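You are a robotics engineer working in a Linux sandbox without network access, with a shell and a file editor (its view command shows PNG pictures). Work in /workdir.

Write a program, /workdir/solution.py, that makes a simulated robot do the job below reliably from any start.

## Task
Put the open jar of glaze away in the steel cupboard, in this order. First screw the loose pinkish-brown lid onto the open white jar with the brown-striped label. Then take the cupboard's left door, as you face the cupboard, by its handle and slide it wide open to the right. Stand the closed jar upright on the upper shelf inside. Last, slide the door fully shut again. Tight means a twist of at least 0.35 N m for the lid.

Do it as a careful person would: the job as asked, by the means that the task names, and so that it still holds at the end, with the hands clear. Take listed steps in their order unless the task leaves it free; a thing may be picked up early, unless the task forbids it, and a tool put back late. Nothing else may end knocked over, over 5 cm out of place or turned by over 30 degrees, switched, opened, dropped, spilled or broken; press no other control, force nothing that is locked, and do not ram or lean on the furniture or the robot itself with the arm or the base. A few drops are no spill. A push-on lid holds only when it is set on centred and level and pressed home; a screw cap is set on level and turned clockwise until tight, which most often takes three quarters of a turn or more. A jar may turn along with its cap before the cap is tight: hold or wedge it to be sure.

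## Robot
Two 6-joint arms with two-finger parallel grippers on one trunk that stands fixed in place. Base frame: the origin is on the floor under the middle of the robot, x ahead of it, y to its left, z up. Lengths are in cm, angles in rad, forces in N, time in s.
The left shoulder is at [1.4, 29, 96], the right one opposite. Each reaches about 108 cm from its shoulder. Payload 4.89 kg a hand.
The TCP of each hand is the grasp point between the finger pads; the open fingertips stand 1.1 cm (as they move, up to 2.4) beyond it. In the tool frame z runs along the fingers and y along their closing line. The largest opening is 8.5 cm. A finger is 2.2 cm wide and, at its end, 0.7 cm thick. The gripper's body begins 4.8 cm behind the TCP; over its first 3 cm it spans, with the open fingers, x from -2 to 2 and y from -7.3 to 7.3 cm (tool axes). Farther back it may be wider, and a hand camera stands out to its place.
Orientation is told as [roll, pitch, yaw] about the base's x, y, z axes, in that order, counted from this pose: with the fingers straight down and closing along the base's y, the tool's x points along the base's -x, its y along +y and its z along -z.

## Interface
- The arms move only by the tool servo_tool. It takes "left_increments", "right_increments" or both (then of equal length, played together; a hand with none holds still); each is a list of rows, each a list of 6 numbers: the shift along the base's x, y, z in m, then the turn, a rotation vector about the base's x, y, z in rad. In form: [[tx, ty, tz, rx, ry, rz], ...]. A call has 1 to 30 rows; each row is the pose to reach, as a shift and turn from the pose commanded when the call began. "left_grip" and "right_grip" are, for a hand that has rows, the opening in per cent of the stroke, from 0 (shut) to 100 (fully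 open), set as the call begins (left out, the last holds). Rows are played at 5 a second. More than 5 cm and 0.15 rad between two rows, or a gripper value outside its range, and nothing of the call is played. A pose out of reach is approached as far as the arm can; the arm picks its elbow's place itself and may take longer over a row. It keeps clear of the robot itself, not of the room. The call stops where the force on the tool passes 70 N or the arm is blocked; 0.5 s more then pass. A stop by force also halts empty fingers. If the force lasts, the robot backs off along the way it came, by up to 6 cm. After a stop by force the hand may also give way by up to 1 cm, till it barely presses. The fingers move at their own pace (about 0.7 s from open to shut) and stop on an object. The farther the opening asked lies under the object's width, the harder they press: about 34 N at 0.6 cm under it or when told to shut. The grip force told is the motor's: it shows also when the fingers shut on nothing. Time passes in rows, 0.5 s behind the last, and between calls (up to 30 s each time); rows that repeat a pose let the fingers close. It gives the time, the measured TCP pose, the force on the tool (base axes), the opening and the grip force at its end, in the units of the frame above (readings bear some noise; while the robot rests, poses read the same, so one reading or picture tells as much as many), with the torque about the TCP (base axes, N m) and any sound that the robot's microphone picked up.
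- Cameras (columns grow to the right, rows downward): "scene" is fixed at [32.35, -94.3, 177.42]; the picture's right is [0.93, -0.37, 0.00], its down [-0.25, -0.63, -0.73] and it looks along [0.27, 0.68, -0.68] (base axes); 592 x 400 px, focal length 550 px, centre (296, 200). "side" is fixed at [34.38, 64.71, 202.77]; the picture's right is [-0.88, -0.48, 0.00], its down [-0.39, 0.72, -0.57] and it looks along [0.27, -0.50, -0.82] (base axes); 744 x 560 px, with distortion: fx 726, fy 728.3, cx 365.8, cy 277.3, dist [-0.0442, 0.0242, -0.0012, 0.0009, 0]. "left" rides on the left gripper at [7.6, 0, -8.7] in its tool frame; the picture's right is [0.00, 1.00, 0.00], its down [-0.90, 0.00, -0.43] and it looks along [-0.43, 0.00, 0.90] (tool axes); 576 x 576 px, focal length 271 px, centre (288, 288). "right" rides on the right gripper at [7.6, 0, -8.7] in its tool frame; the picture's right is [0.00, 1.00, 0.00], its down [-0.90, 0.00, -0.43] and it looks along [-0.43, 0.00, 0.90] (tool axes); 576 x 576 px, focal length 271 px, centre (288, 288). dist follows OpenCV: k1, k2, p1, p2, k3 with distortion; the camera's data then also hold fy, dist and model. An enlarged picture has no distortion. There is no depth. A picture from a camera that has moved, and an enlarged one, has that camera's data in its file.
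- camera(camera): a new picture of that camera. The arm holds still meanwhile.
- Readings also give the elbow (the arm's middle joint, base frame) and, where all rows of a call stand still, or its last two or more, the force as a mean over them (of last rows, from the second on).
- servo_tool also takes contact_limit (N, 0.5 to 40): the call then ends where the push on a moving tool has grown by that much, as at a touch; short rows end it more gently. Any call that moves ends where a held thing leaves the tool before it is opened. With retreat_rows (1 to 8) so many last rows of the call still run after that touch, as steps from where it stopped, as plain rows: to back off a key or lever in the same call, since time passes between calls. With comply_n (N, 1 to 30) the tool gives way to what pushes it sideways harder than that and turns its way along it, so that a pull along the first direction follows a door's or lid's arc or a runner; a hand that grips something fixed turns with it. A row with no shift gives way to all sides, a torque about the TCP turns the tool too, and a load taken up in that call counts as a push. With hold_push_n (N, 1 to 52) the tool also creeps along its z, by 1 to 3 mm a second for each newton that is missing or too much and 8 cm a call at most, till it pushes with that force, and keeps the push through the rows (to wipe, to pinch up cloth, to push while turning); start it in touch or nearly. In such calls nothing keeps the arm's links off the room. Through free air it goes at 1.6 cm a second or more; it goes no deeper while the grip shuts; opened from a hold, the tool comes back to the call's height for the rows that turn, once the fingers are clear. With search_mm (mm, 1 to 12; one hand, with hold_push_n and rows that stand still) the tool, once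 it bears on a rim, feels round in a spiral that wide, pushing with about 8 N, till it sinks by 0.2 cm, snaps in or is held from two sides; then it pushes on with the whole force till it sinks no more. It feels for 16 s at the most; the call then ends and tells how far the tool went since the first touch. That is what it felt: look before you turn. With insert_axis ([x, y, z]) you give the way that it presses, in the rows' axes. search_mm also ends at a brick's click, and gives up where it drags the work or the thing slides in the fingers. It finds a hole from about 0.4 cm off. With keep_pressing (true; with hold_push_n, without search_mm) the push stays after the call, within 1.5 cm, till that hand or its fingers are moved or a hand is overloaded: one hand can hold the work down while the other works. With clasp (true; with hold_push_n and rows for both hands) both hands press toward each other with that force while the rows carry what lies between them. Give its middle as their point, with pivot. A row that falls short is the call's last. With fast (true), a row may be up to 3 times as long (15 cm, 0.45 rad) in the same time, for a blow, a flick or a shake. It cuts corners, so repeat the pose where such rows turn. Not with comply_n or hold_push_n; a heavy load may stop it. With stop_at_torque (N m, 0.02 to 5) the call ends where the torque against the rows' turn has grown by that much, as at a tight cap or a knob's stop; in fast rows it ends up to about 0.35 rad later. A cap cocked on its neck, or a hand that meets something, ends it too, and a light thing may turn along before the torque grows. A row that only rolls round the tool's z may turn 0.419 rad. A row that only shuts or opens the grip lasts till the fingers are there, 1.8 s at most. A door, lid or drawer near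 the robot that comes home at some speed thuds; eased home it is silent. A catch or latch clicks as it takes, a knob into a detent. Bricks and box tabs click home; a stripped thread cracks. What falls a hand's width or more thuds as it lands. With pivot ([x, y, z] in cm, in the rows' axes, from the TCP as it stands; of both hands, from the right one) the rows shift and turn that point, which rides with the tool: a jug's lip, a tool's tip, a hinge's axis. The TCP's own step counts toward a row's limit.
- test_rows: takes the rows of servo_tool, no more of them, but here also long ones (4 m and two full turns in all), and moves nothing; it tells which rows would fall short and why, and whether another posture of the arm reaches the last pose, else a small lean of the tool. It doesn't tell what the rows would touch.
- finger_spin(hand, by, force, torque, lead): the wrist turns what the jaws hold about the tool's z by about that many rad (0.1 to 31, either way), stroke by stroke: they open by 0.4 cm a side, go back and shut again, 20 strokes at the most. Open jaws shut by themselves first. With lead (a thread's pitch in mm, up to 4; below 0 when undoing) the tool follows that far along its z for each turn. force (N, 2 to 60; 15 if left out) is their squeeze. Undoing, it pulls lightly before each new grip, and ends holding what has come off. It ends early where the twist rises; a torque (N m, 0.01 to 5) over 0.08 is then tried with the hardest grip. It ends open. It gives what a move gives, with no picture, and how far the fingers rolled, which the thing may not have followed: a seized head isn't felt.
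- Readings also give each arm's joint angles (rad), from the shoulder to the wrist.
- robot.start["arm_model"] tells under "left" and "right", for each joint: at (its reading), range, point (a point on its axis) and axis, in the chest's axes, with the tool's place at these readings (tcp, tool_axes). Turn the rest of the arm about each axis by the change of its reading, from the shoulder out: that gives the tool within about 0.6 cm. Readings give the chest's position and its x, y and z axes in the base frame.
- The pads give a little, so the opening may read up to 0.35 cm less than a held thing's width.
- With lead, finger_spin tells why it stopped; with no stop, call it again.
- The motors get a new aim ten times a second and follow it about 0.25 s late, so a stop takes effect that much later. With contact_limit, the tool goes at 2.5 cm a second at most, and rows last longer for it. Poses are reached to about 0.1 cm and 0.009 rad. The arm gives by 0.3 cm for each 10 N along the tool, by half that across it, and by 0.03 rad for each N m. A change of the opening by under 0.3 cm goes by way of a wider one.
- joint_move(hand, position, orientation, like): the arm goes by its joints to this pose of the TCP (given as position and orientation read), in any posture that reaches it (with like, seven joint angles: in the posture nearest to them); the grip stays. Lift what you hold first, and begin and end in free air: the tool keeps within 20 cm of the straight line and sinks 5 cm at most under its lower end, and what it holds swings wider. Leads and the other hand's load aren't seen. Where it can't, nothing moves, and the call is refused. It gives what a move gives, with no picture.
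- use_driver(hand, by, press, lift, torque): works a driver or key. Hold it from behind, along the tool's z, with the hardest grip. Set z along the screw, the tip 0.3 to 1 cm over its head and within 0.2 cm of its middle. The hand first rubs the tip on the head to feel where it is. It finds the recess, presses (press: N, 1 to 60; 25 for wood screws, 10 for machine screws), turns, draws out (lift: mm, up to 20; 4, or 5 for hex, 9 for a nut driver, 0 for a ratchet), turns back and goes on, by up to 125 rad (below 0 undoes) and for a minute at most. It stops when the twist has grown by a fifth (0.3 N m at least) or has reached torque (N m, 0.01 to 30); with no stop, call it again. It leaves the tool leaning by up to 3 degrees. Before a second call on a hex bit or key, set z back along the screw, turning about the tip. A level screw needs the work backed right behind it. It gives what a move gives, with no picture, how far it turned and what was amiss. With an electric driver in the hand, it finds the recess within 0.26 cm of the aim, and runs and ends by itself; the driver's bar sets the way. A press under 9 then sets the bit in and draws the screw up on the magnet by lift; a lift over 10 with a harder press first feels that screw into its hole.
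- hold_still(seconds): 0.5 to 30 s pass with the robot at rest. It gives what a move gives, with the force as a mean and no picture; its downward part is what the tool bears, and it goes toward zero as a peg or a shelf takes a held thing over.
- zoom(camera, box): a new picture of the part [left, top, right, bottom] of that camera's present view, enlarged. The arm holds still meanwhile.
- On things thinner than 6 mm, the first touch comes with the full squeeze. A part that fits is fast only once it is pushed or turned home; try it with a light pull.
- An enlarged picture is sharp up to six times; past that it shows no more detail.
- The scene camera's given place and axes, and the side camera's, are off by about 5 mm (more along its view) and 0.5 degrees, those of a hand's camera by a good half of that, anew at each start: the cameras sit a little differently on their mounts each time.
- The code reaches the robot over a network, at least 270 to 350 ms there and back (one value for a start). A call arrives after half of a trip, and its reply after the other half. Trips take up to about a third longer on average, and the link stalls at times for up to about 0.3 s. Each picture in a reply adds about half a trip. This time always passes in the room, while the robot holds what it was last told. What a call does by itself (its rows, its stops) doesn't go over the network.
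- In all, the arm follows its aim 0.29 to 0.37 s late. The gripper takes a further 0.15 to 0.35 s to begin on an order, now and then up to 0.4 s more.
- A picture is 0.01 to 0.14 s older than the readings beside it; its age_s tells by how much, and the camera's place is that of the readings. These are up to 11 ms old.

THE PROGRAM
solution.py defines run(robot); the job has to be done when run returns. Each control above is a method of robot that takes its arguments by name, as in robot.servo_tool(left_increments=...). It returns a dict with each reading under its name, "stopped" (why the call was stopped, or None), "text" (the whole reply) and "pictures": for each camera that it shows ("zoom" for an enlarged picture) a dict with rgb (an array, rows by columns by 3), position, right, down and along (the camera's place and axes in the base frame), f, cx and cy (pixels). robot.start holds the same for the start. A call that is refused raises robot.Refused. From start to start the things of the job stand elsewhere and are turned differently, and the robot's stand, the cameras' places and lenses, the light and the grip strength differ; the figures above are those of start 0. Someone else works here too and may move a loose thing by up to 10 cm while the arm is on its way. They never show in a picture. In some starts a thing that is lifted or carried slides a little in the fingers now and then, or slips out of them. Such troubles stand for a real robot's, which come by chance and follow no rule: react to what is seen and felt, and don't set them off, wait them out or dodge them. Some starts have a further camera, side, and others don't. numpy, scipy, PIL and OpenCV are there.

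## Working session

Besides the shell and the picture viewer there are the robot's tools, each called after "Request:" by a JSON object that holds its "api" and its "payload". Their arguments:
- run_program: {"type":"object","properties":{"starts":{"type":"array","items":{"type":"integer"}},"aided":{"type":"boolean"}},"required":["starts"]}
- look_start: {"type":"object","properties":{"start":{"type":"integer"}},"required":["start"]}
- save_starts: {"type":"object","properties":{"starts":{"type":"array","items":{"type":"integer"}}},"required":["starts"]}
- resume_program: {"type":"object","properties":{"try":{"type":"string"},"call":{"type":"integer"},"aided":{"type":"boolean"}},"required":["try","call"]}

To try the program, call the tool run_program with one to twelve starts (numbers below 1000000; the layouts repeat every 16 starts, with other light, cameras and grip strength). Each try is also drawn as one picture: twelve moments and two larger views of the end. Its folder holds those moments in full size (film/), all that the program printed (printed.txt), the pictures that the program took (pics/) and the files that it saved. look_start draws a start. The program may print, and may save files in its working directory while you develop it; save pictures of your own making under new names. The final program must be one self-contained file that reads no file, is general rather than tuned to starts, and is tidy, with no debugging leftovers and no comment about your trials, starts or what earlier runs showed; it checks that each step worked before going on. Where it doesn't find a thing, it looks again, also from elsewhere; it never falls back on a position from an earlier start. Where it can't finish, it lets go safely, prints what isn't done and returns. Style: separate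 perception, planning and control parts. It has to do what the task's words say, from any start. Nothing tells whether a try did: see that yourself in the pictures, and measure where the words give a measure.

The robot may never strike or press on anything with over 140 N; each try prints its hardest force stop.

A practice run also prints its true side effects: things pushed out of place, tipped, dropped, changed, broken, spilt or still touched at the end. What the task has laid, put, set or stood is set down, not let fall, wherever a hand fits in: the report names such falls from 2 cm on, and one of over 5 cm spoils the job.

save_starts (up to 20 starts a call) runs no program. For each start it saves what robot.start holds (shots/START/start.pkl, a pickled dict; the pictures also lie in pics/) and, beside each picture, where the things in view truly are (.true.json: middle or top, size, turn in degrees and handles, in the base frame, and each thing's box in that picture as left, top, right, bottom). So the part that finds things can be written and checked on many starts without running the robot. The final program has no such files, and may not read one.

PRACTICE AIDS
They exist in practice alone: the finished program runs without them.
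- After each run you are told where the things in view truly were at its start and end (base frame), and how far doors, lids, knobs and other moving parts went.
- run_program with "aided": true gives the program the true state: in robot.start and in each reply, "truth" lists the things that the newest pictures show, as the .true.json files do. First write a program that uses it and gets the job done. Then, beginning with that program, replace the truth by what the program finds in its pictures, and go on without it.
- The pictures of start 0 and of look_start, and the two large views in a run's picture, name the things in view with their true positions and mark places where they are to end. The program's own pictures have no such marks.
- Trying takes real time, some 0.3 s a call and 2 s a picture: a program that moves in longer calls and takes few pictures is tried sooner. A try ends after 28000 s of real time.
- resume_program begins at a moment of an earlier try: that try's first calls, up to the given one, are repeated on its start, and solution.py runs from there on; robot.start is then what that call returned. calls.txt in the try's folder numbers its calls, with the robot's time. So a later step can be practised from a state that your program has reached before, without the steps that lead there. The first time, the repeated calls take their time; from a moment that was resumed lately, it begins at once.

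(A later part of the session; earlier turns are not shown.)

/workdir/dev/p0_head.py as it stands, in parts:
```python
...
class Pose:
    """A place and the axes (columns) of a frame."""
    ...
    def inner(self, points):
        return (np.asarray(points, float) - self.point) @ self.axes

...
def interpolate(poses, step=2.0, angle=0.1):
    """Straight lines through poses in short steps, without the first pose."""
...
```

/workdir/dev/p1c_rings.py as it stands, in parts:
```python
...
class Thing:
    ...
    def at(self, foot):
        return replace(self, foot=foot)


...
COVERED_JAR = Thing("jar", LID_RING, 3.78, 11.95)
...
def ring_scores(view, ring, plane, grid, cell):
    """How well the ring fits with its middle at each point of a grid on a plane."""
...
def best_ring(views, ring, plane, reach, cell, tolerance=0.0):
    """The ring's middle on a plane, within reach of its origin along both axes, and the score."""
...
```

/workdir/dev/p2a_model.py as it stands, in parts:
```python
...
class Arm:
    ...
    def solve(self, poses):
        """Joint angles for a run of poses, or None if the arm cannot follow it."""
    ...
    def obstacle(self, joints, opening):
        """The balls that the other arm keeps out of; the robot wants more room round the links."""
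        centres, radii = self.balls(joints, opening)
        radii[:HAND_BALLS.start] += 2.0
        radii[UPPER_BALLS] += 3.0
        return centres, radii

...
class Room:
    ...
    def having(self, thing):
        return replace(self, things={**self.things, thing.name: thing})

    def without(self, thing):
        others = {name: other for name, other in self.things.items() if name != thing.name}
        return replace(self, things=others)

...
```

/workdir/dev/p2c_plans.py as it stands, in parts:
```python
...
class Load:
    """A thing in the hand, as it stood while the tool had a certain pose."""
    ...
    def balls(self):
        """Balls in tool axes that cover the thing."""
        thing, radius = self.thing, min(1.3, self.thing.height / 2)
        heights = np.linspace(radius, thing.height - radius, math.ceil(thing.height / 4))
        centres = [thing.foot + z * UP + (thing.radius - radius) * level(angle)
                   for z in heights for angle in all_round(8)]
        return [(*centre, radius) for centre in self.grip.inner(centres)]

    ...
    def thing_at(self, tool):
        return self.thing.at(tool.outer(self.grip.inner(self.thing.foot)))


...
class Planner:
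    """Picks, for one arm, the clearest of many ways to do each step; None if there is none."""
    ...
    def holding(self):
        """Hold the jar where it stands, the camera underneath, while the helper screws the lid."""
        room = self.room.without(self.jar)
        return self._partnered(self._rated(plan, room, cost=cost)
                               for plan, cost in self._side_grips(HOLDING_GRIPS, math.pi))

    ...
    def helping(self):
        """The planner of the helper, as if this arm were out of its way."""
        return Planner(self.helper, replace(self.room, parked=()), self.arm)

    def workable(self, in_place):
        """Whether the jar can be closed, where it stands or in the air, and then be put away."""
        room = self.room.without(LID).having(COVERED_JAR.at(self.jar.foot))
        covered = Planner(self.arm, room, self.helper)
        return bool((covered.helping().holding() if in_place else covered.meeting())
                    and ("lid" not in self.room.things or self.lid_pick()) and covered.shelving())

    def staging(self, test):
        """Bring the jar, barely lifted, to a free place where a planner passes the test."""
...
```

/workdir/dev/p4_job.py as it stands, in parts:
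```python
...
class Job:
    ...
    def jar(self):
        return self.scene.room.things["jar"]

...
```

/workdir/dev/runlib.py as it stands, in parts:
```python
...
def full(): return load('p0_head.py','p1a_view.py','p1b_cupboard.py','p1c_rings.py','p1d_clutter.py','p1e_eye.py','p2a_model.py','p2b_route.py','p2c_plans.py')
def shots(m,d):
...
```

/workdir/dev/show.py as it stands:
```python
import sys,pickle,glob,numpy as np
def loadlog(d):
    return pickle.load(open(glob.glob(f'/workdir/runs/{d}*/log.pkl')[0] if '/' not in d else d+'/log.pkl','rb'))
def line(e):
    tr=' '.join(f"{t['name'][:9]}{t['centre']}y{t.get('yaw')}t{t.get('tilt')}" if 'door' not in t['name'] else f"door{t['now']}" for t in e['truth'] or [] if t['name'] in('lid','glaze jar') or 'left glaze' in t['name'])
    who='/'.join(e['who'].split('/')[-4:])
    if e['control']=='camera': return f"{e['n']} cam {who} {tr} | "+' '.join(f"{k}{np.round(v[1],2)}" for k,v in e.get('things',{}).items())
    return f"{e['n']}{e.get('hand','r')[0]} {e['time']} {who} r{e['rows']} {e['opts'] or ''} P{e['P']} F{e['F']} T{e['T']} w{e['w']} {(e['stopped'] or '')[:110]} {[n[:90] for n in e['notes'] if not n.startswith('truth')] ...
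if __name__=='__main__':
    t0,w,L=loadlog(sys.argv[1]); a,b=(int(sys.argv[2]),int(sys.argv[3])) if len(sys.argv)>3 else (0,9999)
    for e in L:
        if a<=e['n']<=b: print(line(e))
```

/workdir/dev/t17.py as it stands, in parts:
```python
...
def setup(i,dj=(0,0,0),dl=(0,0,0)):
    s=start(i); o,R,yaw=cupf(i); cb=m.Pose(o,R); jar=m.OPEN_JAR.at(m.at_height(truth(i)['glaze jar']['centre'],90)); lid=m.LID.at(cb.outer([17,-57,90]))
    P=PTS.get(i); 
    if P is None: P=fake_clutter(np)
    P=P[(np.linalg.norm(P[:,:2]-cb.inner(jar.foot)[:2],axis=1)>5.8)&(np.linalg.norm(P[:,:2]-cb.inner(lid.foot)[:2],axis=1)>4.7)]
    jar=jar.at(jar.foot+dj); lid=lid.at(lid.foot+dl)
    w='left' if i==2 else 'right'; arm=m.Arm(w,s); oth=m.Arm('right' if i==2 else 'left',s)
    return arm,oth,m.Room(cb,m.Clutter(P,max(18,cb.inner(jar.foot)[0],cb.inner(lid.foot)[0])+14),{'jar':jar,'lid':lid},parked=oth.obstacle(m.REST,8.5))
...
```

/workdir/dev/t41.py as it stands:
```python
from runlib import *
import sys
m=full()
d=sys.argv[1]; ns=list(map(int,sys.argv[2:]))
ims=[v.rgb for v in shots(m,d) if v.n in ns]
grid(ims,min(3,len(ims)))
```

View /workdir/runs/023_start7/film.png

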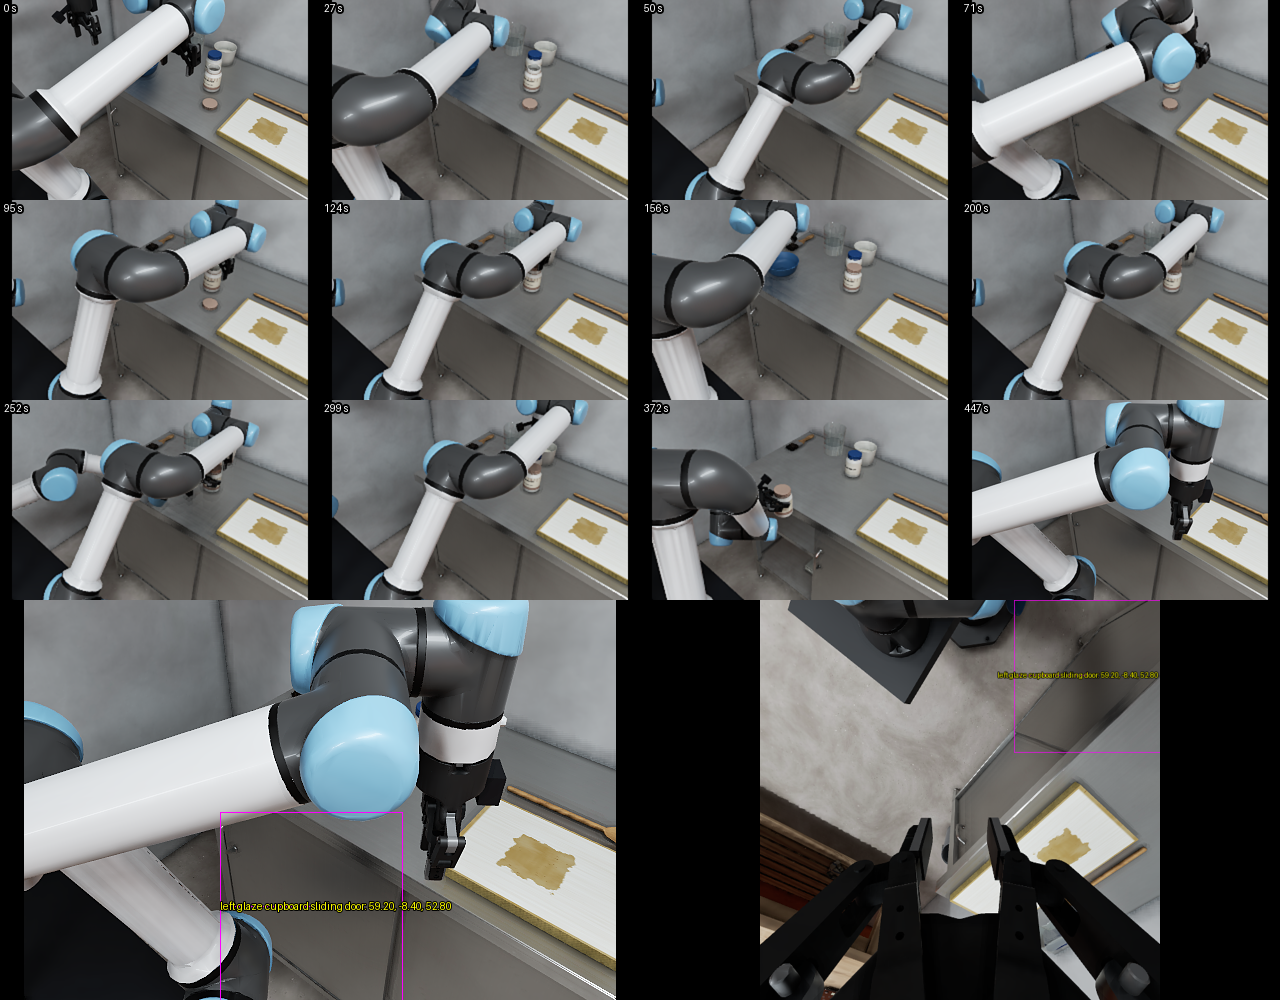

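```bash
cd /workdir/dev; python3 show.py 023_start14 102 112 | cut -c1-250; echo; python3 show.py 023_start7 14 105 | cut -c1-230
```

```text
102r 306.5 shelve_jar/take/approach/servo r7  P[60.79, -18.01, 100.27] F[-0.1, -0.3, -0.4] T[0.04, 0.01, 0.01] w8.51  
103 cam shelve_jar/take/approach glaze jar[68.1, -19.1, 95.6]y-97.0t0 door44.0 lid[68.1, -19.1, 100.9]y-100.0t0 lid[96.9, -25.0, 100.9]y-90.0t0 | jar[ 67.77 -19.13  90.  ]
104r 311.6 take/approach/feel/servo r17 {'contact_limit': 5.0} P[67.35, -19.11, 96.98] F[0.1, -0.1, -0.9] T[0.03, -0.02, 0.0] w8.51  
105r 314.2 take/grip/set_opening/servo r6 {'right_grip': 0.0} P[67.34, -19.1, 97.01] F[1.2, -0.2, -0.8] T[-0.02, -0.03, 0.03] w7.56  
106r 316.3 move_jar/_c/carry/servo r3  P[67.43, -19.12, 99.89] F[0.4, 0.4, -3.3] T[0.02, 0.04, 0.01] w7.56  
107 cam shelve_jar/move_jar/_c glaze jar[68.2, -19.2, 98.5]y-97.0t1 door44.0 lid[68.3, -19.2, 103.8]y-100.0t1 lid[96.9, -25.0, 100.9]y-90.0t0 | 
108r 319.9 move_jar/_c/carry/servo r9  P[53.59, -16.96, 100.24] F[1.1, -0.4, 0.0] T[-0.02, -0.02, 0.02] w0.03 stopped in row 9 (right hand): the held thing left the tool; the commanded pose is now the measured one 
109r 322.9 let_go/release/set_opening/servo r6 {'right_grip': 100.0} P[53.63, -16.96, 100.22] F[-0.2, 0.8, 0.5] T[0.0, 0.01, -0.02] w8.51  
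110r 325.8 let_go/let_go/_back_off/servo r7  P[46.56, -15.89, 103.65] F[-0.5, -0.6, -0.2] T[-0.02, -0.01, -0.02] w8.51  
111 cam _l glaze jar[61.8, -17.7, 95.6]y-87.0t0 door44.0 lid[61.8, -17.7, 100.9]y-90.0t0 | jar[ 54.05 -17.01  90.  ]
112r 333.6 travel/go/follow/servo r28  P[60.79, -44.12, 123.19] F[-0.2, -0.6, -0.2] T[0.03, -0.02, 0.02] w8.51  

14 cam close_jar/set_lid_on/take/approach glaze jar[82.9, -25.8, 95.6]y-99.0t0 door0.0 lid[72.0, -32.0, 90.7]y-180.0t0 lid[92.9, -20.0, 100.9]y-90.0t0 | jar[ 83.05 -25.91  90.  ] lid[ 72.06 -32.    90.  ]
15r 38.7 take/approach/feel/servo r9 {'contact_limit': 5.0} P[71.92, -32.05, 92.07] F[0.0, 0.4, -0.5] T[0.01, 0.01, 0.01] w7.88  
16r 41.5 take/grip/set_opening/servo r6 {'right_grip': 0.0} P[71.91, -32.05, 92.08] F[0.7, -0.1, -0.1] T[-0.02, -0.01, 0.01] w6.48  
17r 43.1 set_lid_on/_c/carry/servo r2  P[72.0, -31.99, 93.02] F[0.2, 0.1, 0.5] T[0.04, 0.01, -0.01] w6.48  
18 cam close_jar/set_lid_on/_c glaze jar[82.9, -25.8, 95.6]y-99.0t0 door0.0 lid[72.1, -32.0, 91.7]y-180.0t1 lid[92.9, -20.0, 100.9]y-90.0t0 | jar[ 83.05 -25.91  90.  ]
19r 46.8 set_lid_on/_c/carry/servo r9  P[71.87, -32.11, 107.2] F[-0.3, -0.1, 0.3] T[0.01, -0.03, -0.03] w6.48  
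20 cam close_jar/set_lid_on/_c glaze jar[82.9, -25.8, 95.6]y-99.0t0 door0.0 lid[71.9, -32.1, 105.9]y-180.0t0 lid[92.9, -20.0, 100.9]y-90.0t0 | jar[ 83.05 -25.91  90.  ]
21r 50.3 travel/go/follow/servo r8  P[87.0, -26.79, 106.83] F[0.1, -0.2, -0.2] T[0.02, -0.01, -0.01] w6.48  
22 cam close_jar/set_lid_on glaze jar[82.9, -25.8, 95.6]y-99.0t0 door0.0 lid[87.1, -26.9, 105.5]y-180.0t0 lid[92.9, -20.0, 100.9]y-90.0t0 | jar[ 83.05 -25.91  90.  ]
23r 56.5 _l/let_go/let_go/servo r21  P[71.84, -32.07, 93.12] F[0.6, -0.5, -0.2] T[0.0, -0.02, -0.03] w6.48  
24r 57.8 let_go/touch_down/feel/servo r2 {'contact_limit': 3.0} P[71.94, -32.02, 93.36] F[0.6, -0.2, -0.2] T[0.0, -0.01, -0.01] w6.48  
25r 61.1 let_go/touch_down/feel/servo r24 {'contact_limit': 3.0} P[71.95, -32.05, 92.08] F[0.1, 0.2, 0.4] T[-0.03, 0.01, -0.01] w6.48 stopped in row 12 (right hand): the force on the tool changed by as much as was asked; the comma
26r 63.6 let_go/release/set_opening/servo r6 {'right_grip': 92.35294117647058} P[71.95, -32.05, 92.09] F[-0.2, 0.3, 0.1] T[-0.04, -0.01, 0.03] w7.81  
27r 66.4 let_go/let_go/_back_off/servo r7  P[71.87, -32.06, 100.08] F[-0.1, 0.3, -1.1] T[-0.02, 0.0, 0.0] w7.81  
28 cam _l glaze jar[82.9, -25.8, 95.6]y-99.0t0 door0.0 lid[72.0, -32.1, 90.7]y-179.0t0 lid[92.9, -20.0, 100.9]y-90.0t0 | jar[ 83.05 -25.91  90.  ] lid[ 71.95 -32.05  90.  ]
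29r 70.8 travel/go/follow/servo r13  P[52.44, -44.43, 128.03] F[-0.2, -0.4, 0.5] T[0.0, 0.03, 0.02] w7.81  
30r 73.2 survey/travel/set_opening/servo r6 {'right_grip': 100.0} P[52.46, -44.43, 128.02] F[0.0, -0.2, -1.1] T[0.0, 0.02, 0.04] w8.53  
31 cam close_jar/survey glaze jar[82.9, -25.8, 95.6]y-99.0t0 door0.0 lid[72.0, -32.1, 90.7]y-179.0t0 | jar[ 83.05 -25.91  90.  ] lid[ 71.95 -32.05  90.  ]
32r 76.3 close_jar/survey/servo r6  P[52.16, -30.28, 129.01] F[-0.2, -0.4, 0.5] T[-0.01, -0.01, 0.01] w8.53  
33 cam close_jar/survey glaze jar[82.9, -25.8, 95.6]y-99.0t0 door0.0 lid[72.0, -32.1, 90.7]y-179.0t0 | jar[ 83.05 -25.91  90.  ] lid[ 71.95 -32.05  90.  ]
34r 79.3 close_jar/survey/servo r6  P[51.0, -16.27, 127.0] F[-0.3, -0.2, 0.8] T[0.03, 0.02, 0.05] w8.53  
35 cam close_jar/survey glaze jar[82.9, -25.8, 95.6]y-99.0t0 door0.0 lid[72.0, -32.1, 90.7]y-179.0t0 | jar[ 83.05 -25.91  90.  ] lid[ 71.95 -32.05  90.  ]
36r 82.4 close_jar/survey/servo r6  P[59.04, -27.44, 119.92] F[0.4, -0.2, -0.5] T[-0.05, -0.04, -0.03] w8.53  
37 cam close_jar/survey glaze jar[82.9, -25.8, 95.6]y-99.0t0 door0.0 lid[72.0, -32.1, 90.7]y-179.0t0 lid[92.9, -20.0, 100.9]y-90.0t0 | jar[ 83.05 -25.91  90.  ] lid[ 71.95 -32.05  90.  ]
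38r 92.1 travel/go/follow/servo r8  P[72.56, -32.2, 107.17] F[0.4, 1.0, -0.9] T[-0.02, 0.01, -0.01] w8.53  
39r 94.7 approach/travel/set_opening/servo r6 {'right_grip': 92.35294117647058} P[72.54, -32.19, 107.2] F[-0.9, -1.3, -0.9] T[0.04, -0.01, -0.01] w7.91  
40 cam close_jar/set_lid_on/take/approach glaze jar[82.9, -25.8, 95.6]y-99.0t0 door0.0 lid[72.0, -32.1, 90.7]y-179.0t0 lid[92.9, -20.0, 100.9]y-90.0t0 | jar[ 83.01 -25.91  90.  ] lid[ 72.4  -32.19  90.  ]
41r 97.9 set_lid_on/take/approach/servo r7  P[72.22, -32.04, 95.43] F[0.2, -0.1, -0.2] T[-0.02, -0.02, 0.01] w7.91  
42 cam close_jar/set_lid_on/take/approach glaze jar[82.9, -25.8, 95.6]y-99.0t0 door0.0 lid[72.0, -32.1, 90.7]y-179.0t0 lid[92.9, -20.0, 100.9]y-90.0t0 | jar[ 83.01 -25.91  90.  ] lid[ 72.09 -32.08  90.  ]
43r 101.3 take/approach/feel/servo r9 {'contact_limit': 5.0} P[71.82, -32.06, 92.03] F[0.1, 0.8, -0.3] T[-0.02, 0.02, 0.02] w7.91  
44r 104.0 take/grip/set_opening/servo r6 {'right_grip': 0.0} P[71.82, -32.05, 92.05] F[-1.0, 0.0, 0.3] T[-0.01, -0.02, 0.02] w6.48  
45r 105.7 set_lid_on/_c/carry/servo r2  P[71.87, -32.13, 93.05] F[0.2, -0.4, -0.5] T[0.0, -0.01, -0.02] w6.48  
46 cam close_jar/set_lid_on/_c glaze jar[82.9, -25.8, 95.6]y-99.0t0 door0.0 lid[72.1, -32.2, 91.8]y-179.0t0 lid[92.9, -20.0, 100.9]y-90.0t0 | jar[ 83.01 -25.91  90.  ]
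47r 109.4 set_lid_on/_c/carry/servo r9  P[72.08, -32.06, 106.95] F[0.3, 0.3, -0.3] T[-0.02, -0.01, 0.01] w6.48  
48 cam close_jar/set_lid_on/_c glaze jar[82.9, -25.8, 95.6]y-99.0t0 door0.0 lid[72.3, -32.1, 105.7]y-180.0t0 lid[92.9, -20.0, 100.9]y-90.0t0 | jar[ 83.01 -25.91  90.  ]
49r 112.9 travel/go/follow/servo r8  P[86.85, -26.93, 107.05] F[-0.7, -0.7, 0.8] T[0.0, -0.02, -0.01] w6.48  
50 cam close_jar/set_lid_on glaze jar[82.9, -25.8, 95.6]y-99.0t0 door0.0 lid[87.1, -27.0, 105.8]y-180.0t0 lid[92.9, -20.0, 100.9]y-90.0t0 | jar[ 83.01 -25.91  90.  ]
51r 116.0 close_jar/set_lid_on/seat_lid/servo r5  P[82.62, -25.7, 105.06] F[-0.9, 0.4, 0.4] T[0.0, 0.02, -0.01] w6.48  
52r 117.8 seat_lid/touch_down/feel/servo r4 {'contact_limit': 3.0} P[82.6, -25.74, 103.89] F[-0.1, 0.6, 0.0] T[-0.01, 0.0, -0.01] w6.48  
53r 120.0 seat_lid/touch_down/feel/servo r24 {'contact_limit': 3.0} P[82.55, -25.8, 103.33] F[-0.1, 0.0, 1.1] T[-0.02, -0.05, 0.01] w6.48 stopped in row 7 (right hand): the force on the tool changed by as much as was asked; the co
54r 121.7 close_jar/set_lid_on/seat_lid/servo r2  P[82.54, -25.8, 103.32] F[-0.1, -0.7, 2.5] T[-0.01, -0.07, 0.01] w6.48  
55r 123.4 close_jar/set_lid_on/seat_lid/servo r2  P[82.55, -25.78, 103.71] F[0.0, 0.6, -0.6] T[0.02, 0.0, -0.01] w6.48  
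56r 124.8 seat_lid/touch_down/feel/servo r2 {'contact_limit': 3.0} P[82.7, -25.79, 103.9] F[-0.3, 0.5, -0.1] T[0.02, 0.03, 0.01] w6.48  
57r 128.1 seat_lid/touch_down/feel/servo r24 {'contact_limit': 3.0} P[82.63, -25.77, 102.48] F[-0.8, 0.0, -0.1] T[0.03, -0.02, -0.01] w6.48 stopped in row 12 (right hand): the force on the tool changed by as much as was asked; the
58r 130.8 set_lid_on/release/set_opening/servo r6 {'right_grip': 92.35294117647058} P[82.63, -25.77, 102.48] F[-0.9, -0.3, 0.0] T[-0.01, 0.02, 0.0] w7.84  
59r 133.0 close_jar/set_lid_on/servo r4  P[82.62, -25.74, 107.44] F[0.0, -0.9, 0.1] T[0.0, -0.02, 0.02] w7.84  
60r 137.8 travel/go/follow/servo r13  P[82.86, -25.86, 106.84] F[-1.0, -0.7, -0.9] T[0.02, 0.04, -0.02] w7.84  
61r 139.8 let_go/let_go/_back_off/servo r3  P[82.86, -25.88, 109.32] F[0.3, 0.5, -0.8] T[0.03, -0.01, 0.01] w7.84  
62 cam _l glaze jar[82.8, -25.8, 95.6]y-99.0t0 door0.0 lid[82.8, -25.8, 101.2]y-180.0t0 lid[92.9, -20.0, 100.9]y-90.0t0 | jar[ 82.82 -25.82  90.  ]
63r 144.6 travel/go/follow/servo r13  P[52.24, -24.24, 128.05] F[0.2, -0.6, -0.9] T[0.03, -0.02, 0.02] w7.84  
64r 146.9 survey/travel/set_opening/servo r6 {'right_grip': 100.0} P[52.27, -24.23, 128.05] F[-0.3, 0.2, -0.1] T[-0.01, 0.04, 0.02] w8.5  
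65 cam close_jar/survey glaze jar[82.8, -25.8, 95.6]y-99.0t0 door0.0 lid[82.8, -25.8, 101.2]y-180.0t0 | jar[ 82.82 -25.82  90.  ]
66r 149.8 close_jar/survey/servo r5  P[52.2, -10.23, 128.75] F[1.1, 0.4, -0.4] T[0.02, 0.03, 0.04] w8.5  
67 cam close_jar/survey glaze jar[82.8, -25.8, 95.6]y-99.0t0 door0.0 lid[82.8, -25.8, 101.2]y-180.0t0 | jar[ 82.82 -25.82  90.  ]
68r 152.8 close_jar/survey/servo r6  P[51.0, 3.6, 127.26] F[0.6, -0.6, 0.4] T[0.0, 0.0, -0.02] w8.5  
69 cam close_jar/survey glaze jar[82.8, -25.8, 95.6]y-99.0t0 door0.0 | jar[ 82.82 -25.82  90.  ]
70r 155.9 close_jar/survey/servo r6  P[59.02, -7.5, 119.96] F[-0.7, 0.7, 0.3] T[0.02, -0.02, 0.0] w8.5  
71 cam close_jar/survey glaze jar[82.8, -25.8, 95.6]y-99.0t0 door0.0 lid[82.8, -25.8, 101.2]y-180.0t0 lid[92.9, -20.0, 100.9]y-90.0t0 | jar[ 82.82 -25.82  90.  ]
72r 166.1 travel/go/follow/servo r13  P[83.73, -26.2, 106.26] F[-0.2, 0.1, 0.6] T[-0.01, 0.03, -0.03] w8.5  
73r 168.5 hold_jar/travel/set_opening/servo r6 {'right_grip': 92.35294117647058} P[83.74, -26.18, 106.36] F[-0.5, -0.8, -0.3] T[0.01, 0.01, 0.01] w7.92  
74r 170.4 let_go/let_go/_back_off/servo r3  P[83.8, -26.08, 108.83] F[0.3, 0.1, -0.4] T[0.02, -0.02, 0.0] w7.92  
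75 cam _l glaze jar[82.8, -25.8, 95.6]y-99.0t0 door0.0 lid[82.8, -25.8, 101.2]y-180.0t0 lid[92.9, -20.0, 100.9]y-90.0t0 | jar[ 83.68 -26.19  90.  ]
76r 176.0 travel/go/follow/servo r18  P[52.37, -59.41, 127.99] F[-0.1, 0.4, 0.6] T[0.0, 0.0, 0.03] w7.92  
77r 178.3 survey/travel/set_opening/servo r6 {'right_grip': 100.0} P[52.38, -59.43, 127.98] F[-0.2, 0.2, 0.7] T[-0.01, -0.01, 0.01] w8.54  
78 cam close_jar/survey glaze jar[82.8, -25.8, 95.6]y-99.0t0 door0.0 | jar[ 83.68 -26.19  90.  ]
79r 181.4 close_jar/survey/servo r6  P[52.17, -45.2, 129.09] F[0.1, -0.5, 1.0] T[0.01, -0.02, 0.0] w8.54  
80 cam close_jar/survey glaze jar[82.8, -25.8, 95.6]y-99.0t0 door0.0 | jar[ 83.68 -26.19  90.  ]
81r 184.5 close_jar/survey/servo r6  P[50.93, -31.63, 126.97] F[-0.1, -1.0, 0.0] T[0.0, -0.01, 0.01] w8.54  
82 cam close_jar/survey glaze jar[82.8, -25.8, 95.6]y-99.0t0 door0.0 lid[82.8, -25.8, 101.2]y-180.0t0 | jar[ 83.68 -26.19  90.  ]
83r 187.5 close_jar/survey/servo r6  P[59.59, -42.27, 119.96] F[0.2, 0.1, 0.4] T[0.0, -0.01, -0.01] w8.54  
84 cam close_jar/survey glaze jar[82.8, -25.8, 95.6]y-99.0t0 door0.0 lid[82.8, -25.8, 101.2]y-180.0t0 lid[92.9, -20.0, 100.9]y-90.0t0 | jar[ 83.68 -26.19  90.  ]
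85r 197.2 travel/go/follow/servo r12  P[83.55, -25.31, 106.5] F[0.2, 0.0, -0.2] T[-0.01, -0.01, 0.02] w8.54  
86r 199.7 hold_jar/travel/set_opening/servo r6 {'right_grip': 92.35294117647058} P[83.55, -25.34, 106.52] F[0.4, 0.9, -0.4] T[0.02, -0.02, 0.02] w7.93  
87l 206.9 travel/go/follow/servo r28  P[77.52, -6.84, 113.19] F[0.4, -0.7, 0.1] T[0.0, 0.01, 0.03] w8.53  
88l 209.5 travel/go/follow/servo r6  P[70.15, -21.53, 109.03] F[0.4, -0.9, -0.9] T[0.03, -0.01, 0.03] w8.53  
89 cam close_jar/hold_jar/take/approach glaze jar[82.8, -25.8, 95.6]y-99.0t0 door0.0 lid[82.8, -25.8, 101.2]y-180.0t0 lid[92.9, -20.0, 100.9]y-90.0t0 | jar[ 83.46 -25.64  90.  ]
90l 212.9 hold_jar/take/approach/servo r7  P[76.08, -23.76, 99.34] F[0.8, 0.6, 0.0] T[-0.03, 0.01, 0.01] w8.53  
91 cam close_jar/hold_jar/take/approach glaze jar[82.8, -25.8, 95.6]y-99.0t0 door0.0 lid[82.8, -25.8, 101.2]y-180.0t0 lid[92.9, -20.0, 100.9]y-90.0t0 | jar[ 82.82 -25.85  90.  ]
92l 218.0 take/approach/feel/servo r18 {'contact_limit': 5.0} P[82.37, -25.74, 95.89] F[0.0, -0.7, 0.1] T[-0.01, 0.03, 0.02] w8.53  
93l 220.8 take/grip/set_opening/servo r6 {'left_grip': 0.0} P[82.37, -25.73, 95.91] F[-0.8, -0.7, -0.6] T[0.0, -0.01, 0.02] w7.48  
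94r 222.8 travel/go/follow/servo r3  P[82.71, -25.92, 106.47] F[-0.1, -0.2, 0.4] T[-0.02, 0.01, 0.0] w7.93  
95r 225.5 screw_lid/reach_lid/set_opening/servo r6 {'right_grip': 54.11764705882353} P[82.71, -25.93, 106.48] F[0.6, -0.3, -0.4] T[0.01, 0.02, -0.01] w4.64  
96r 227.3 reach_lid/touch_down/feel/servo r4 {'contact_limit': 3.0} P[82.78, -25.84, 105.11] F[-1.0, -0.2, 0.3] T[-0.05, -0.02, 0.01] w4.64  
97r 230.1 reach_lid/touch_down/feel/servo r28 {'contact_limit': 3.0} P[82.68, -25.9, 104.1] F[0.7, 0.1, 0.1] T[0.0, 0.01, 0.0] w4.64 stopped in row 10 (right hand): the force on the tool changed by as much as was asked; the comman
98r 231.8 close_jar/screw_lid/reach_lid/servo r2  P[82.65, -25.97, 104.76] F[0.1, 0.6, -0.3] T[-0.02, -0.01, -0.01] w4.64  
99r 234.6 screw_lid/reach_lid/set_opening/servo r6 {'right_grip': 92.35294117647058} P[82.65, -25.97, 104.75] F[0.0, 0.4, 0.5] T[-0.01, -0.01, 0.0] w7.89  
100r 236.9 screw_lid/reach_lid/feel/servo r7 {'contact_limit': 5.0} P[82.84, -25.84, 102.24] F[-0.4, -0.1, 0.6] T[-0.02, -0.01, -0.02] w7.89  
101r 239.9 screw_lid/grip/set_opening/servo r6 {'right_grip': 0.0} P[82.84, -25.84, 102.27] F[-0.3, 0.2, 0.4] T[0.02, 0.0, 0.06] w6.42  
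102r 244.1 screw_lid/screw_stroke/twist/servo r16 {'stop_at_torque': 0.2, 'hold_push_n': 5.0} P[82.92, -25.87, 102.2] F[-2.5, 0.0, 5.4] T[0.22, -0.48, 0.06] w6.42  
103r 247.5 screw_lid/release/set_opening/servo r6 {'right_grip': 92.35294117647058} P[82.82, -25.95, 102.2] F[0.0, 0.1, 0.4] T[0.0, 0.01, 0.01] w7.92  
104r 251.9 close_jar/screw_lid/servo r15  P[82.79, -25.77, 101.92] F[0.1, -0.4, 0.3] T[0.0, -0.01, -0.01] w7.92  
105r 254.7 screw_lid/grip/set_opening/servo r6 {'right_grip': 0.0} P[82.8, -25.78, 101.94] F[0.9, 0.4, 0.3] T[0.01, -0.01, 0.03] w6.49  
```

```bash
cd /workdir/dev; python3 show.py 023_start9 | grep slide_door | cut -c1-250; echo; python3 show.py 023_start6 | grep slide_door | cut -c1-250; grep -l "left the\|left the tool" ../runs/*/printed.txt
```

```text
74r 202.5 slide_door/travel/set_opening/servo r6 {'right_grip': 47.05882352941176} P[62.4, 15.13, 62.97] F[-0.3, 0.2, -0.4] T[0.04, -0.02, 0.03] w3.96  
75r 206.6 slide_door/feel/servo r16 {'contact_limit': 5.0} P[69.89, 15.49, 63.15] F[-0.2, -0.6, -0.3] T[0.02, 0.01, 0.01] w3.96  
76r 209.3 slide_door/grip/set_opening/servo r6 {'right_grip': 0.0} P[69.87, 15.53, 63.16] F[0.1, 0.9, 0.1] T[0.15, 0.16, -0.04] w1.1  
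77r 215.1 slide_door/servo r23  P[69.81, -27.1, 63.17] F[23.1, 1.2, -0.6] T[0.0, 0.09, 0.0] w1.1  
78r 218.5 slide_door/feel/servo r28 {'contact_limit': 8.0} P[69.81, -27.99, 63.18] F[1.3, 0.5, 1.6] T[-0.03, 0.01, -0.02] w1.1 stopped in row 13 (right hand): the force on the tool changed by as much as was asked; the commanded pose now  
79r 221.4 slide_door/release/set_opening/servo r6 {'right_grip': 47.05882352941176} P[69.81, -27.99, 63.18] F[0.7, 0.2, 0.2] T[-0.01, 0.0, -0.04] w4.01  
80r 223.4 slide_door/servo r4  P[62.82, -28.0, 63.1] F[0.3, -0.7, -0.5] T[-0.01, 0.0, -0.01] w4.01  
109r 294.9 slide_door/travel/set_opening/servo r6 {'right_grip': 47.05882352941176} P[62.45, -28.42, 62.93] F[0.2, 0.5, 0.3] T[0.0, -0.04, 0.0] w3.99  
110r 298.8 slide_door/feel/servo r15 {'contact_limit': 5.0} P[69.41, -28.14, 63.18] F[0.9, 0.0, 0.0] T[0.0, 0.0, -0.02] w3.99  
111r 301.5 slide_door/grip/set_opening/servo r6 {'right_grip': 0.0} P[69.41, -28.0, 63.18] F[0.8, 3.4, 0.1] T[0.04, -0.09, -0.01] w1.11  
112r 307.1 slide_door/servo r22  P[69.41, 13.6, 63.2] F[-3.9, -1.6, 0.7] T[-0.04, 0.05, -0.1] w1.11  
113r 311.3 slide_door/feel/servo r28 {'contact_limit': 8.0} P[69.41, 15.27, 63.19] F[-2.3, 0.5, -0.1] T[0.04, -0.02, -0.12] w1.11 stopped in row 17 (right hand): the force on the tool changed by as much as was asked; the commanded pose now  
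114r 313.8 slide_door/release/set_opening/servo r6 {'right_grip': 47.05882352941176} P[69.41, 15.27, 63.19] F[0.4, -0.2, -0.1] T[-0.01, -0.02, -0.02] w4.03  
115r 315.8 slide_door/servo r4  P[62.51, 15.2, 63.06] F[-1.0, 0.8, 0.8] T[0.02, 0.0, -0.01] w4.03  

72r 212.6 slide_door/travel/set_opening/servo r6 {'right_grip': 47.05882352941176} P[61.99, 15.58, 63.05] F[-1.4, 0.3, -0.4] T[0.01, -0.02, 0.0] w4.0  
73r 216.8 slide_door/feel/servo r16 {'contact_limit': 5.0} P[69.01, 15.75, 63.26] F[-0.6, 1.2, 0.1] T[0.01, 0.01, 0.02] w4.0  
74r 219.8 slide_door/grip/set_opening/servo r6 {'right_grip': 0.0} P[69.0, 15.77, 63.25] F[0.4, 1.8, 0.7] T[-0.02, -0.19, 0.04] w1.09  
75r 226.0 slide_door/servo r23  P[68.97, -26.78, 63.27] F[-3.5, 1.1, 0.4] T[0.01, 0.0, 0.17] w1.09  
76r 228.8 slide_door/feel/servo r28 {'contact_limit': 8.0} P[68.99, -27.48, 63.25] F[-2.6, -2.3, 2.6] T[0.06, 0.01, 0.07] w1.09 stopped in row 10 (right hand): the force on the tool changed by as much as was asked; the commanded pose now  
77r 231.7 slide_door/release/set_opening/servo r6 {'right_grip': 47.05882352941176} P[69.13, -27.44, 63.07] F[0.3, 1.1, -0.4] T[0.0, -0.01, -0.01] w4.03  
78r 233.9 slide_door/servo r4  P[62.17, -27.47, 63.21] F[-1.0, -0.3, -0.4] T[-0.01, -0.03, -0.04] w4.03  
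107r 308.0 slide_door/travel/set_opening/servo r6 {'right_grip': 47.05882352941176} P[62.09, -27.73, 63.27] F[0.2, 0.2, 0.2] T[0.01, 0.02, 0.01] w4.0  
108r 311.9 slide_door/feel/servo r15 {'contact_limit': 5.0} P[69.05, -27.53, 63.04] F[-0.1, 0.0, 0.5] T[0.0, -0.02, 0.01] w4.0  
109r 314.7 slide_door/grip/set_opening/servo r6 {'right_grip': 0.0} P[69.04, -27.5, 63.04] F[-0.2, 0.8, 0.7] T[0.1, -0.25, 0.01] w1.09  
110r 320.5 slide_door/servo r22  P[69.03, 14.16, 63.06] F[-4.9, -0.2, -2.3] T[0.06, -0.11, -0.14] w1.09  
111r 325.9 slide_door/feel/servo r28 {'contact_limit': 8.0} P[69.02, 16.0, 63.06] F[-1.9, -1.1, 0.2] T[-0.02, 0.2, -0.01] w1.09 stopped in row 23 (right hand): the force on the tool changed by as much as was asked; the commanded pose now  
112r 328.7 slide_door/release/set_opening/servo r6 {'right_grip': 47.05882352941176} P[69.06, 16.02, 63.13] F[0.0, 0.6, -0.3] T[0.02, -0.03, -0.03] w4.04  
113r 330.8 slide_door/servo r4  P[62.2, 15.82, 63.19] F[1.2, 0.7, 0.0] T[0.02, -0.02, -0.04] w4.04  
../runs/007_start5/printed.txt
../runs/008_start5/printed.txt
../runs/013_start5/printed.txt
../runs/015_start2/printed.txt
../runs/016_start11/printed.txt
../runs/016_start8/printed.txt
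../runs/023_start13/printed.txt
../runs/023_start14/printed.txt
```

```bash
cd /workdir/dev; cat > slides.py <<'EOF'
from show import *
import os
from scipy.spatial.transform import Rotation
for d in sorted(sum([glob.glob(f'/workdir/runs/{p}*') for p in sys.argv[1:]],[])):
    if not os.path.exists(d+'/log.pkl'): continue
    t0,w,L=loadlog(d); o=[]; last=None
    for e in L:
        if e['control']=='camera' and e.get('load') and e['truth']:
            n,h,f,P,A=e['load']; R=Rotation.from_euler('xyz',e['O']).as_matrix()@np.diag([-1.,1,-1])
            c=np.array(e['P'])+R@(A.T@(f+(0,0,5.6 if n=='jar' else .7)-P))
            ts=[t for t in e['truth'] if t['name']==('glaze jar' if n=='jar' else 'lid')]
            if not ts: continue
            t=min(ts,key=lambda t:np.linalg.norm(t['centre']-c))
            key=(n,tuple(P))
            if key!=last: o.append('\n     '+n+':'); last=key
            o.append(f"{t['centre'][2]-c[2]:.1f}"+(f"t{t['tilt']}" if t['tilt']>2 else ''))
    print(d.split('/')[-1],*o)
EOF
python3 slides.py 015_ 016_ 022_ 023_ 2>&1 | tail -110; python3 t41.py 023_start7 22 50 89
```

```text
015_start0 
     jar: -0.0 0.0 -0.0 
     lid: 0.1 0.1 -0.0 0.0 0.0t45 0.1t45 0.1t45 0.0t45 0.5t3 
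     jar: -0.0 0.0 -0.0 -0.0 0.0 0.0 0.1
015_start2 
     lid: 0.1 0.1 
     lid: 0.1 0.1 0.1 0.2 
     jar: -0.1 -0.0 -0.1 -0.1 -0.4 -0.6t6 -0.6t6
015_start5 
     lid: 0.1 0.1 0.0 0.0 
     jar: 0.0 0.1 0.1 0.1 0.1 0.1 0.1
016_start1 
     lid: 0.1 -0.0 -0.0 0.0 
     jar: -0.1 -0.1 -0.0 -0.1 -0.1 -0.1 -0.0
016_start10 
     lid: 0.0 0.0 0.1 0.0 0.1t44 0.1t44 0.1t44 0.1t44 0.0
016_start11 
     lid: -0.1 -0.2 -0.1 -0.1 -0.1t30 -0.2t30 -0.1t30 -0.1t30 -0.1 -0.1t29 -0.1t30 -0.1t30 -0.1t29 -0.1
016_start12 
     jar: -0.1 0.0 -0.0 
     lid: -0.1 -0.2 -0.1 -0.1 
     jar: 0.1 0.2 0.2 0.2 0.2 0.2
016_start13 
     lid: 0.1 0.1 0.1 0.1 
     jar: 0.0 0.0 0.1 -0.0 -0.5 -0.6 -0.5
016_start14 
     jar: -0.1 -0.0 0.0 
     lid: 0.2 0.2 0.2 0.2 
     jar: 0.0 0.1 -0.0 0.0 0.1 0.1 0.0
016_start15 
     lid: 0.0 0.0 0.0 -0.1 
     jar: -0.0 0.0 0.1 0.1 -0.0 -0.0 0.0
016_start3 
     jar: -0.2 -0.1 -0.2 
     lid: 0.2 0.1 0.1 0.2 0.5t42 0.4t42 0.5t42 0.4t42 0.2 0.4t41 0.5t41 0.4t41 0.5t41 0.2t3 0.5t39 0.4t39 0.4t39 0.5t39 0.2t4 0.2t36 0.3t33 0.3t33 0.3t32 0.4t15 
     jar: -0.1 -0.0 -0.0 -0.0 -0.5 -0.5 -0.5
016_start4 
     lid: 0.1 0.1 0.0 0.1 
     jar: 0.1 0.1 0.1 0.0 0.1 0.1 0.1
016_start6 
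     lid: 0.2 0.1 0.1 0.2 
     jar: -0.2 -0.1 -0.4 -0.4 -0.4 -0.5 -0.5
016_start8 
     jar: 0.1 -1.6 -1.5 
     lid: 0.1 0.0 0.0 0.1 -0.0t45 0.0t45 0.0t45 0.0t45 0.0 
     jar: 0.1 0.1 
     jar: -0.0 -0.0 -0.0 -0.0 0.0 -0.2 -0.2
016_start9 
     jar: 0.0 0.1 0.1 
     lid: 0.3 0.2 0.2 0.2 
     jar: 0.0 0.0 0.1 0.1 0.1 0.0 0.1
022_start10 
     lid: 0.0 0.0 0.0 
     jar: -0.0 -0.1 -0.1 -0.1 -0.1 -0.1
022_start12 
     jar: -0.1 -0.0 
     lid: -0.0 -0.0 -0.1 
     jar: 0.1 0.1 0.0t15 0.0t15 0.1 0.0
022_start2 
     jar: 0.0 -0.0 
     lid: -0.0 0.0 0.0 
     jar: -0.1 -0.9 -0.8 -0.8 -0.8 
     jar: 0.1 0.0 0.0 0.1 0.1 0.1
023_start0 
     jar: 0.1 -0.2t3 
     lid: 0.1 0.1 0.1 
     jar: -0.4 -0.4 -0.4 -0.4 -0.4 -0.4
023_start1 
     lid: -0.0 0.0 0.0 
     jar: -0.0 0.0 0.0 0.0 -0.0 -0.0
023_start11 
     lid: 0.1 0.1 0.0 
     jar: 0.1 0.0 0.0 0.1 0.0 0.1
023_start13 
     lid: 0.2 0.1 0.2 
     jar: -0.1
023_start14 
     jar: -0.0 0.0 
     lid: 0.1 0.1 0.2 
     jar: 0.0 
     jar: -0.2 -0.1 -0.1 -0.2 -0.1 -0.1
023_start18 
     jar: -0.0 0.0 
     lid: -0.2 -0.3 0.2 
     jar: 0.0 -0.2 -0.2 -0.2 -0.2 
     jar: -0.1 -0.1 -0.2 -0.2 -0.2 -0.2
023_start3 
     jar: 0.1 0.0 
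     lid: 0.0 0.0 0.1 
     jar: 0.0 0.1 -0.0t3 -0.6 -0.5 -0.5
023_start4 
     lid: 0.1 0.1 0.1 
     jar: -0.0 0.0 0.0 -0.0 0.0 0.0
023_start6 
     lid: 0.2 0.2 0.2 
     jar: -0.0 -0.1 -0.1 -0.1 -0.1 -0.0
023_start7 
     lid: 0.0 0.0 0.0 
     lid: 0.1 0.1 0.1 
     jar: -0.1 -0.1 -0.3t28 -0.5t24 -0.6t8 -0.6t11
023_start8 
     lid: 0.1 0.0 0.1 
     jar: -0.1 -0.1 -0.2 -0.4 -0.6t5 -0.6t5
023_start9 
     lid: 0.0 0.0 0.1 
     jar: -0.1 -0.1 -0.1 -0.1 -0.1 -0.1
```

View /workdir/view/m.png

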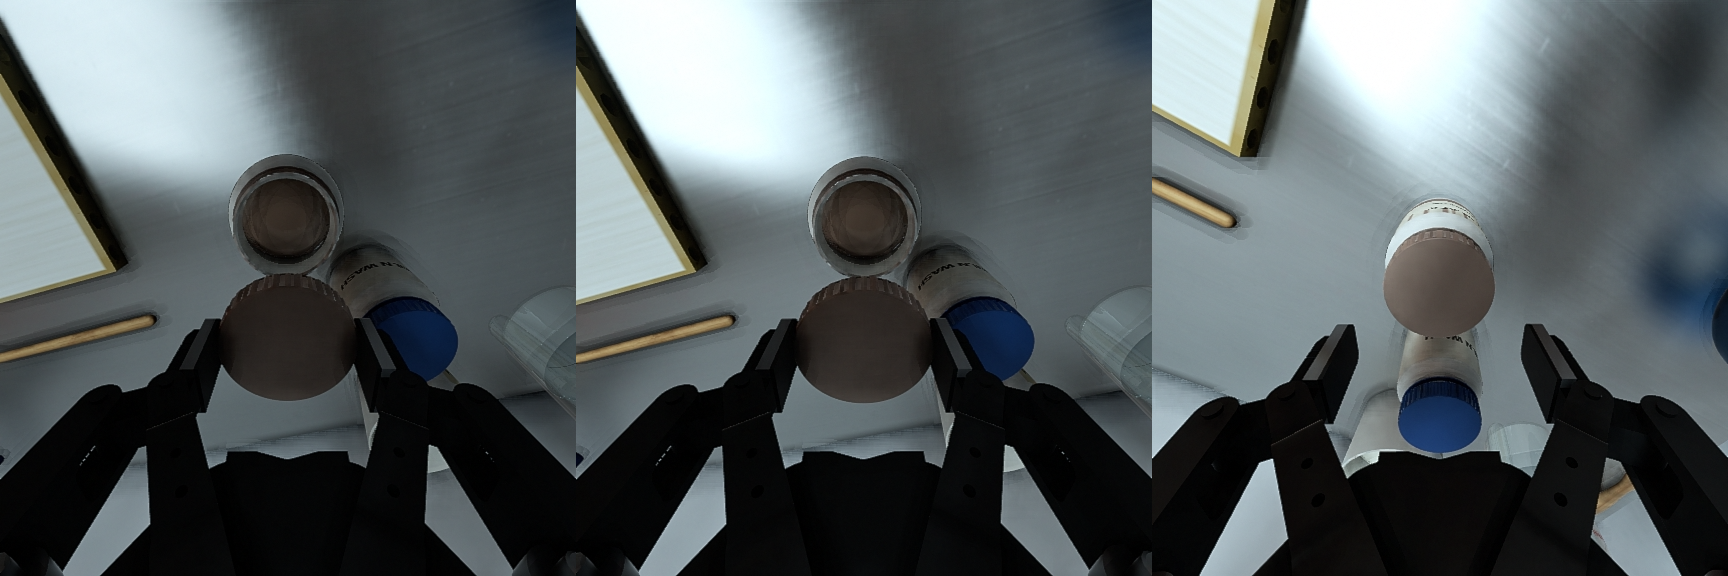

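```bash
cd /workdir/dev; cat > t42.py <<'EOF'
# margins of find_near: true score vs best false score
from runlib import *
import sys,glob,os
m=full()
rows=[]
for d in sorted(sum([glob.glob(f'/workdir/runs/{p}*') for p in sys.argv[1:]],[])):
  if not os.path.exists(d+'/log.pkl'): continue
  for v in shots(m,d):
    e=v.e; w=v.who
    if w.endswith('set_lid_on/take/approach'): name='lid'
    elif w.endswith(('take/approach','set_lid_on','move_jar')): name='jar'
    else: continue
    if name not in e['things']: continue
    h,f=e['things'][name]; ring=m.JAR_MOUTH if abs(h-11.3)<.01 else m.LID_RING
    top=f+h*m.UP; plane=m.Pose(top,np.eye(3))
    rough,_=m.best_ring([v],ring,plane,(13,13),0.1); p,s=m.best_ring([v],ring,m.Pose(rough,np.eye(3)),(.5,.5),.05)
    sp=0.1*np.arange(-170,171); x,y=np.meshgrid(sp,sp); g=np.dstack([x,y,0*x]); S=m.ring_scores(v,ring,plane,g,0.1)
    t=(v.lid if name=='lid' else v.jar); t=np.array(t['centre']) if t else p
    S[(abs(x)>13)|(abs(y)>13)|(np.hypot(x+top[0]-t[0],y+top[1]-t[1])<1.5)]=-1
    kind=('mouth' if ring is m.JAR_MOUTH else 'lid' if name=='lid' else 'closed')+':'+w.split('/')[-1]+(':shelf' if f[2]<80 else '')
    rows.append((kind,s,S.max(),np.linalg.norm((p-t)[:2]),d.split('/')[-1],v.n))
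for k in sorted({r[0] for r in rows}):
    R=[r for r in rows if r[0]==k]; R.sort(key=lambda r:r[1])
    print(k,len(R),'lowest',[(round(r[1],2),round(float(r[2]),2),r[4],r[5]) for r in R[:4]],'median',round(R[len(R)//2][1],2),'false max',round(float(max(r[2] for r in R)),2),'err max',round(max(r[3] for r in R),2))
EOF
python3 t42.py 022_ 023_; cat > t43.py <<'EOF'
from t17 import *
for i in range(16):
    arm,oth,room=setup(i); P=lambda: m.Planner(arm,room,oth)
    test=lambda pl: pl.workable(i!=2)
    if not test(P()):
        p=P().staging(test); room=room.having(m.Load(P().jar,p.grip).thing_at(p.end))
    room=room.without(m.LID).having(m.COVERED_JAR.at(P().jar.foot))
    h=P().helping().holding()
    if not h: continue
    r2=dataclasses.replace(room,parked=arm.obstacle(h.partner.joints,7.85))
    h2=m.Planner(oth,r2,arm).holding()
    J=oth.solve([h.way_in[0]]+m.interpolate(h.way_in)); c,r=oth.balls(J,8.5); oc,orr=r2.parked
    D=np.linalg.norm(c[:,:,None]-oc[0][None,None],axis=-1)-r[:,None]-orr
    k=np.unravel_index(D.argmin(),D.shape)
    print(i,room.cupboard.inner(P().jar.foot)[:2].round(),round(h.score,1),h2 and round(h2.score,1),'gap',D.min().round(1),k,len(J))
EOF
python3 t43.py
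```

```text
closed:approach 67 lowest [(0.52, 0.47, '022_start2', 116), (0.68, 0.4, '022_start2', 54), (0.76, 0.31, '023_start11', 80), (0.77, 0.48, '023_start18', 59)] median 0.95 false max 0.56 err max 1.23
closed:move_jar:shelf 14 lowest [(0.74, 0.18, '023_start18', 140), (0.74, 0.25, '023_start0', 122), (0.76, 0.18, '023_start14', 144), (0.8, 0.18, '023_start11', 101)] median 0.84 false max 0.25 err max 0.47
lid:approach 33 lowest [(0.74, 0.24, '023_start11', 15), (0.81, 0.25, '023_start14', 33), (0.82, 0.23, '022_start12', 31), (0.83, 0.29, '023_start6', 15)] median 0.92 false max 0.33 err max 0.2
mouth:approach 12 lowest [(0.66, 0.2, '022_start2', 12), (0.66, 0.18, '023_start3', 12), (0.7, 0.18, '023_start18', 12), (0.7, 0.19, '022_start2', 14)] median 0.71 false max 0.21 err max 0.25
mouth:move_jar 6 lowest [(0.74, 0.18, '023_start0', 25), (0.74, 0.21, '023_start3', 25), (0.76, 0.18, '023_start18', 25), (0.77, 0.18, '022_start2', 25)] median 0.77 false max 0.21 err max 0.16
mouth:set_lid_on 16 lowest [(0.36, 0.17, '023_start7', 22), (0.49, 0.17, '023_start7', 50), (0.52, 0.2, '023_start11', 23), (0.54, 0.18, '023_start1', 23)] median 0.64 false max 0.22 err max 0.14
0 [  8. -45.] 5.1 5.1 gap 0.7 (np.int64(0), np.int64(30), np.int64(7)) 13
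1 [  5. -51.] 5.1 5.1 gap 5.1 (np.int64(12), np.int64(38), np.int64(44)) 13
3 [  6. -51.] 3.3 3.3 gap 5.1 (np.int64(12), np.int64(38), np.int64(44)) 13
4 [  6. -43.] 5.9 5.7 gap 2.1 (np.int64(0), np.int64(30), np.int64(7)) 13
5 [  4. -46.] 5.9 5.9 gap 4.9 (np.int64(12), np.int64(38), np.int64(44)) 13
6 [  8. -33.] 4.9 4.8 gap 0.8 (np.int64(0), np.int64(30), np.int64(7)) 13
7 [  8. -48.] 4.8 4.8 gap 2.6 (np.int64(0), np.int64(30), np.int64(3)) 13
8 [ 11. -43.] 2.1 1.7 gap -1.3 (np.int64(0), np.int64(30), np.int64(7)) 11
9 [ 15. -38.] 1.2 1.0 gap -6.1 (np.int64(0), np.int64(30), np.int64(7)) 11
10 [  8. -40.] 5.1 5.1 gap 0.7 (np.int64(0), np.int64(30), np.int64(7)) 13
11 [  5. -59.] 5.9 5.8 gap -0.0 (np.int64(0), np.int64(30), np.int64(3)) 13
12 [  8. -33.] 5.1 5.1 gap 4.9 (np.int64(12), np.int64(38), np.int64(44)) 13
13 [  3. -55.] 5.9 5.8 gap 2.8 (np.int64(0), np.int64(30), np.int64(7)) 13
14 [  8. -39.] 5.1 5.1 gap 4.9 (np.int64(12), np.int64(38), np.int64(44)) 13
15 [  5. -33.] 5.7 5.7 gap 3.1 (np.int64(0), np.int64(30), np.int64(7)) 13
```

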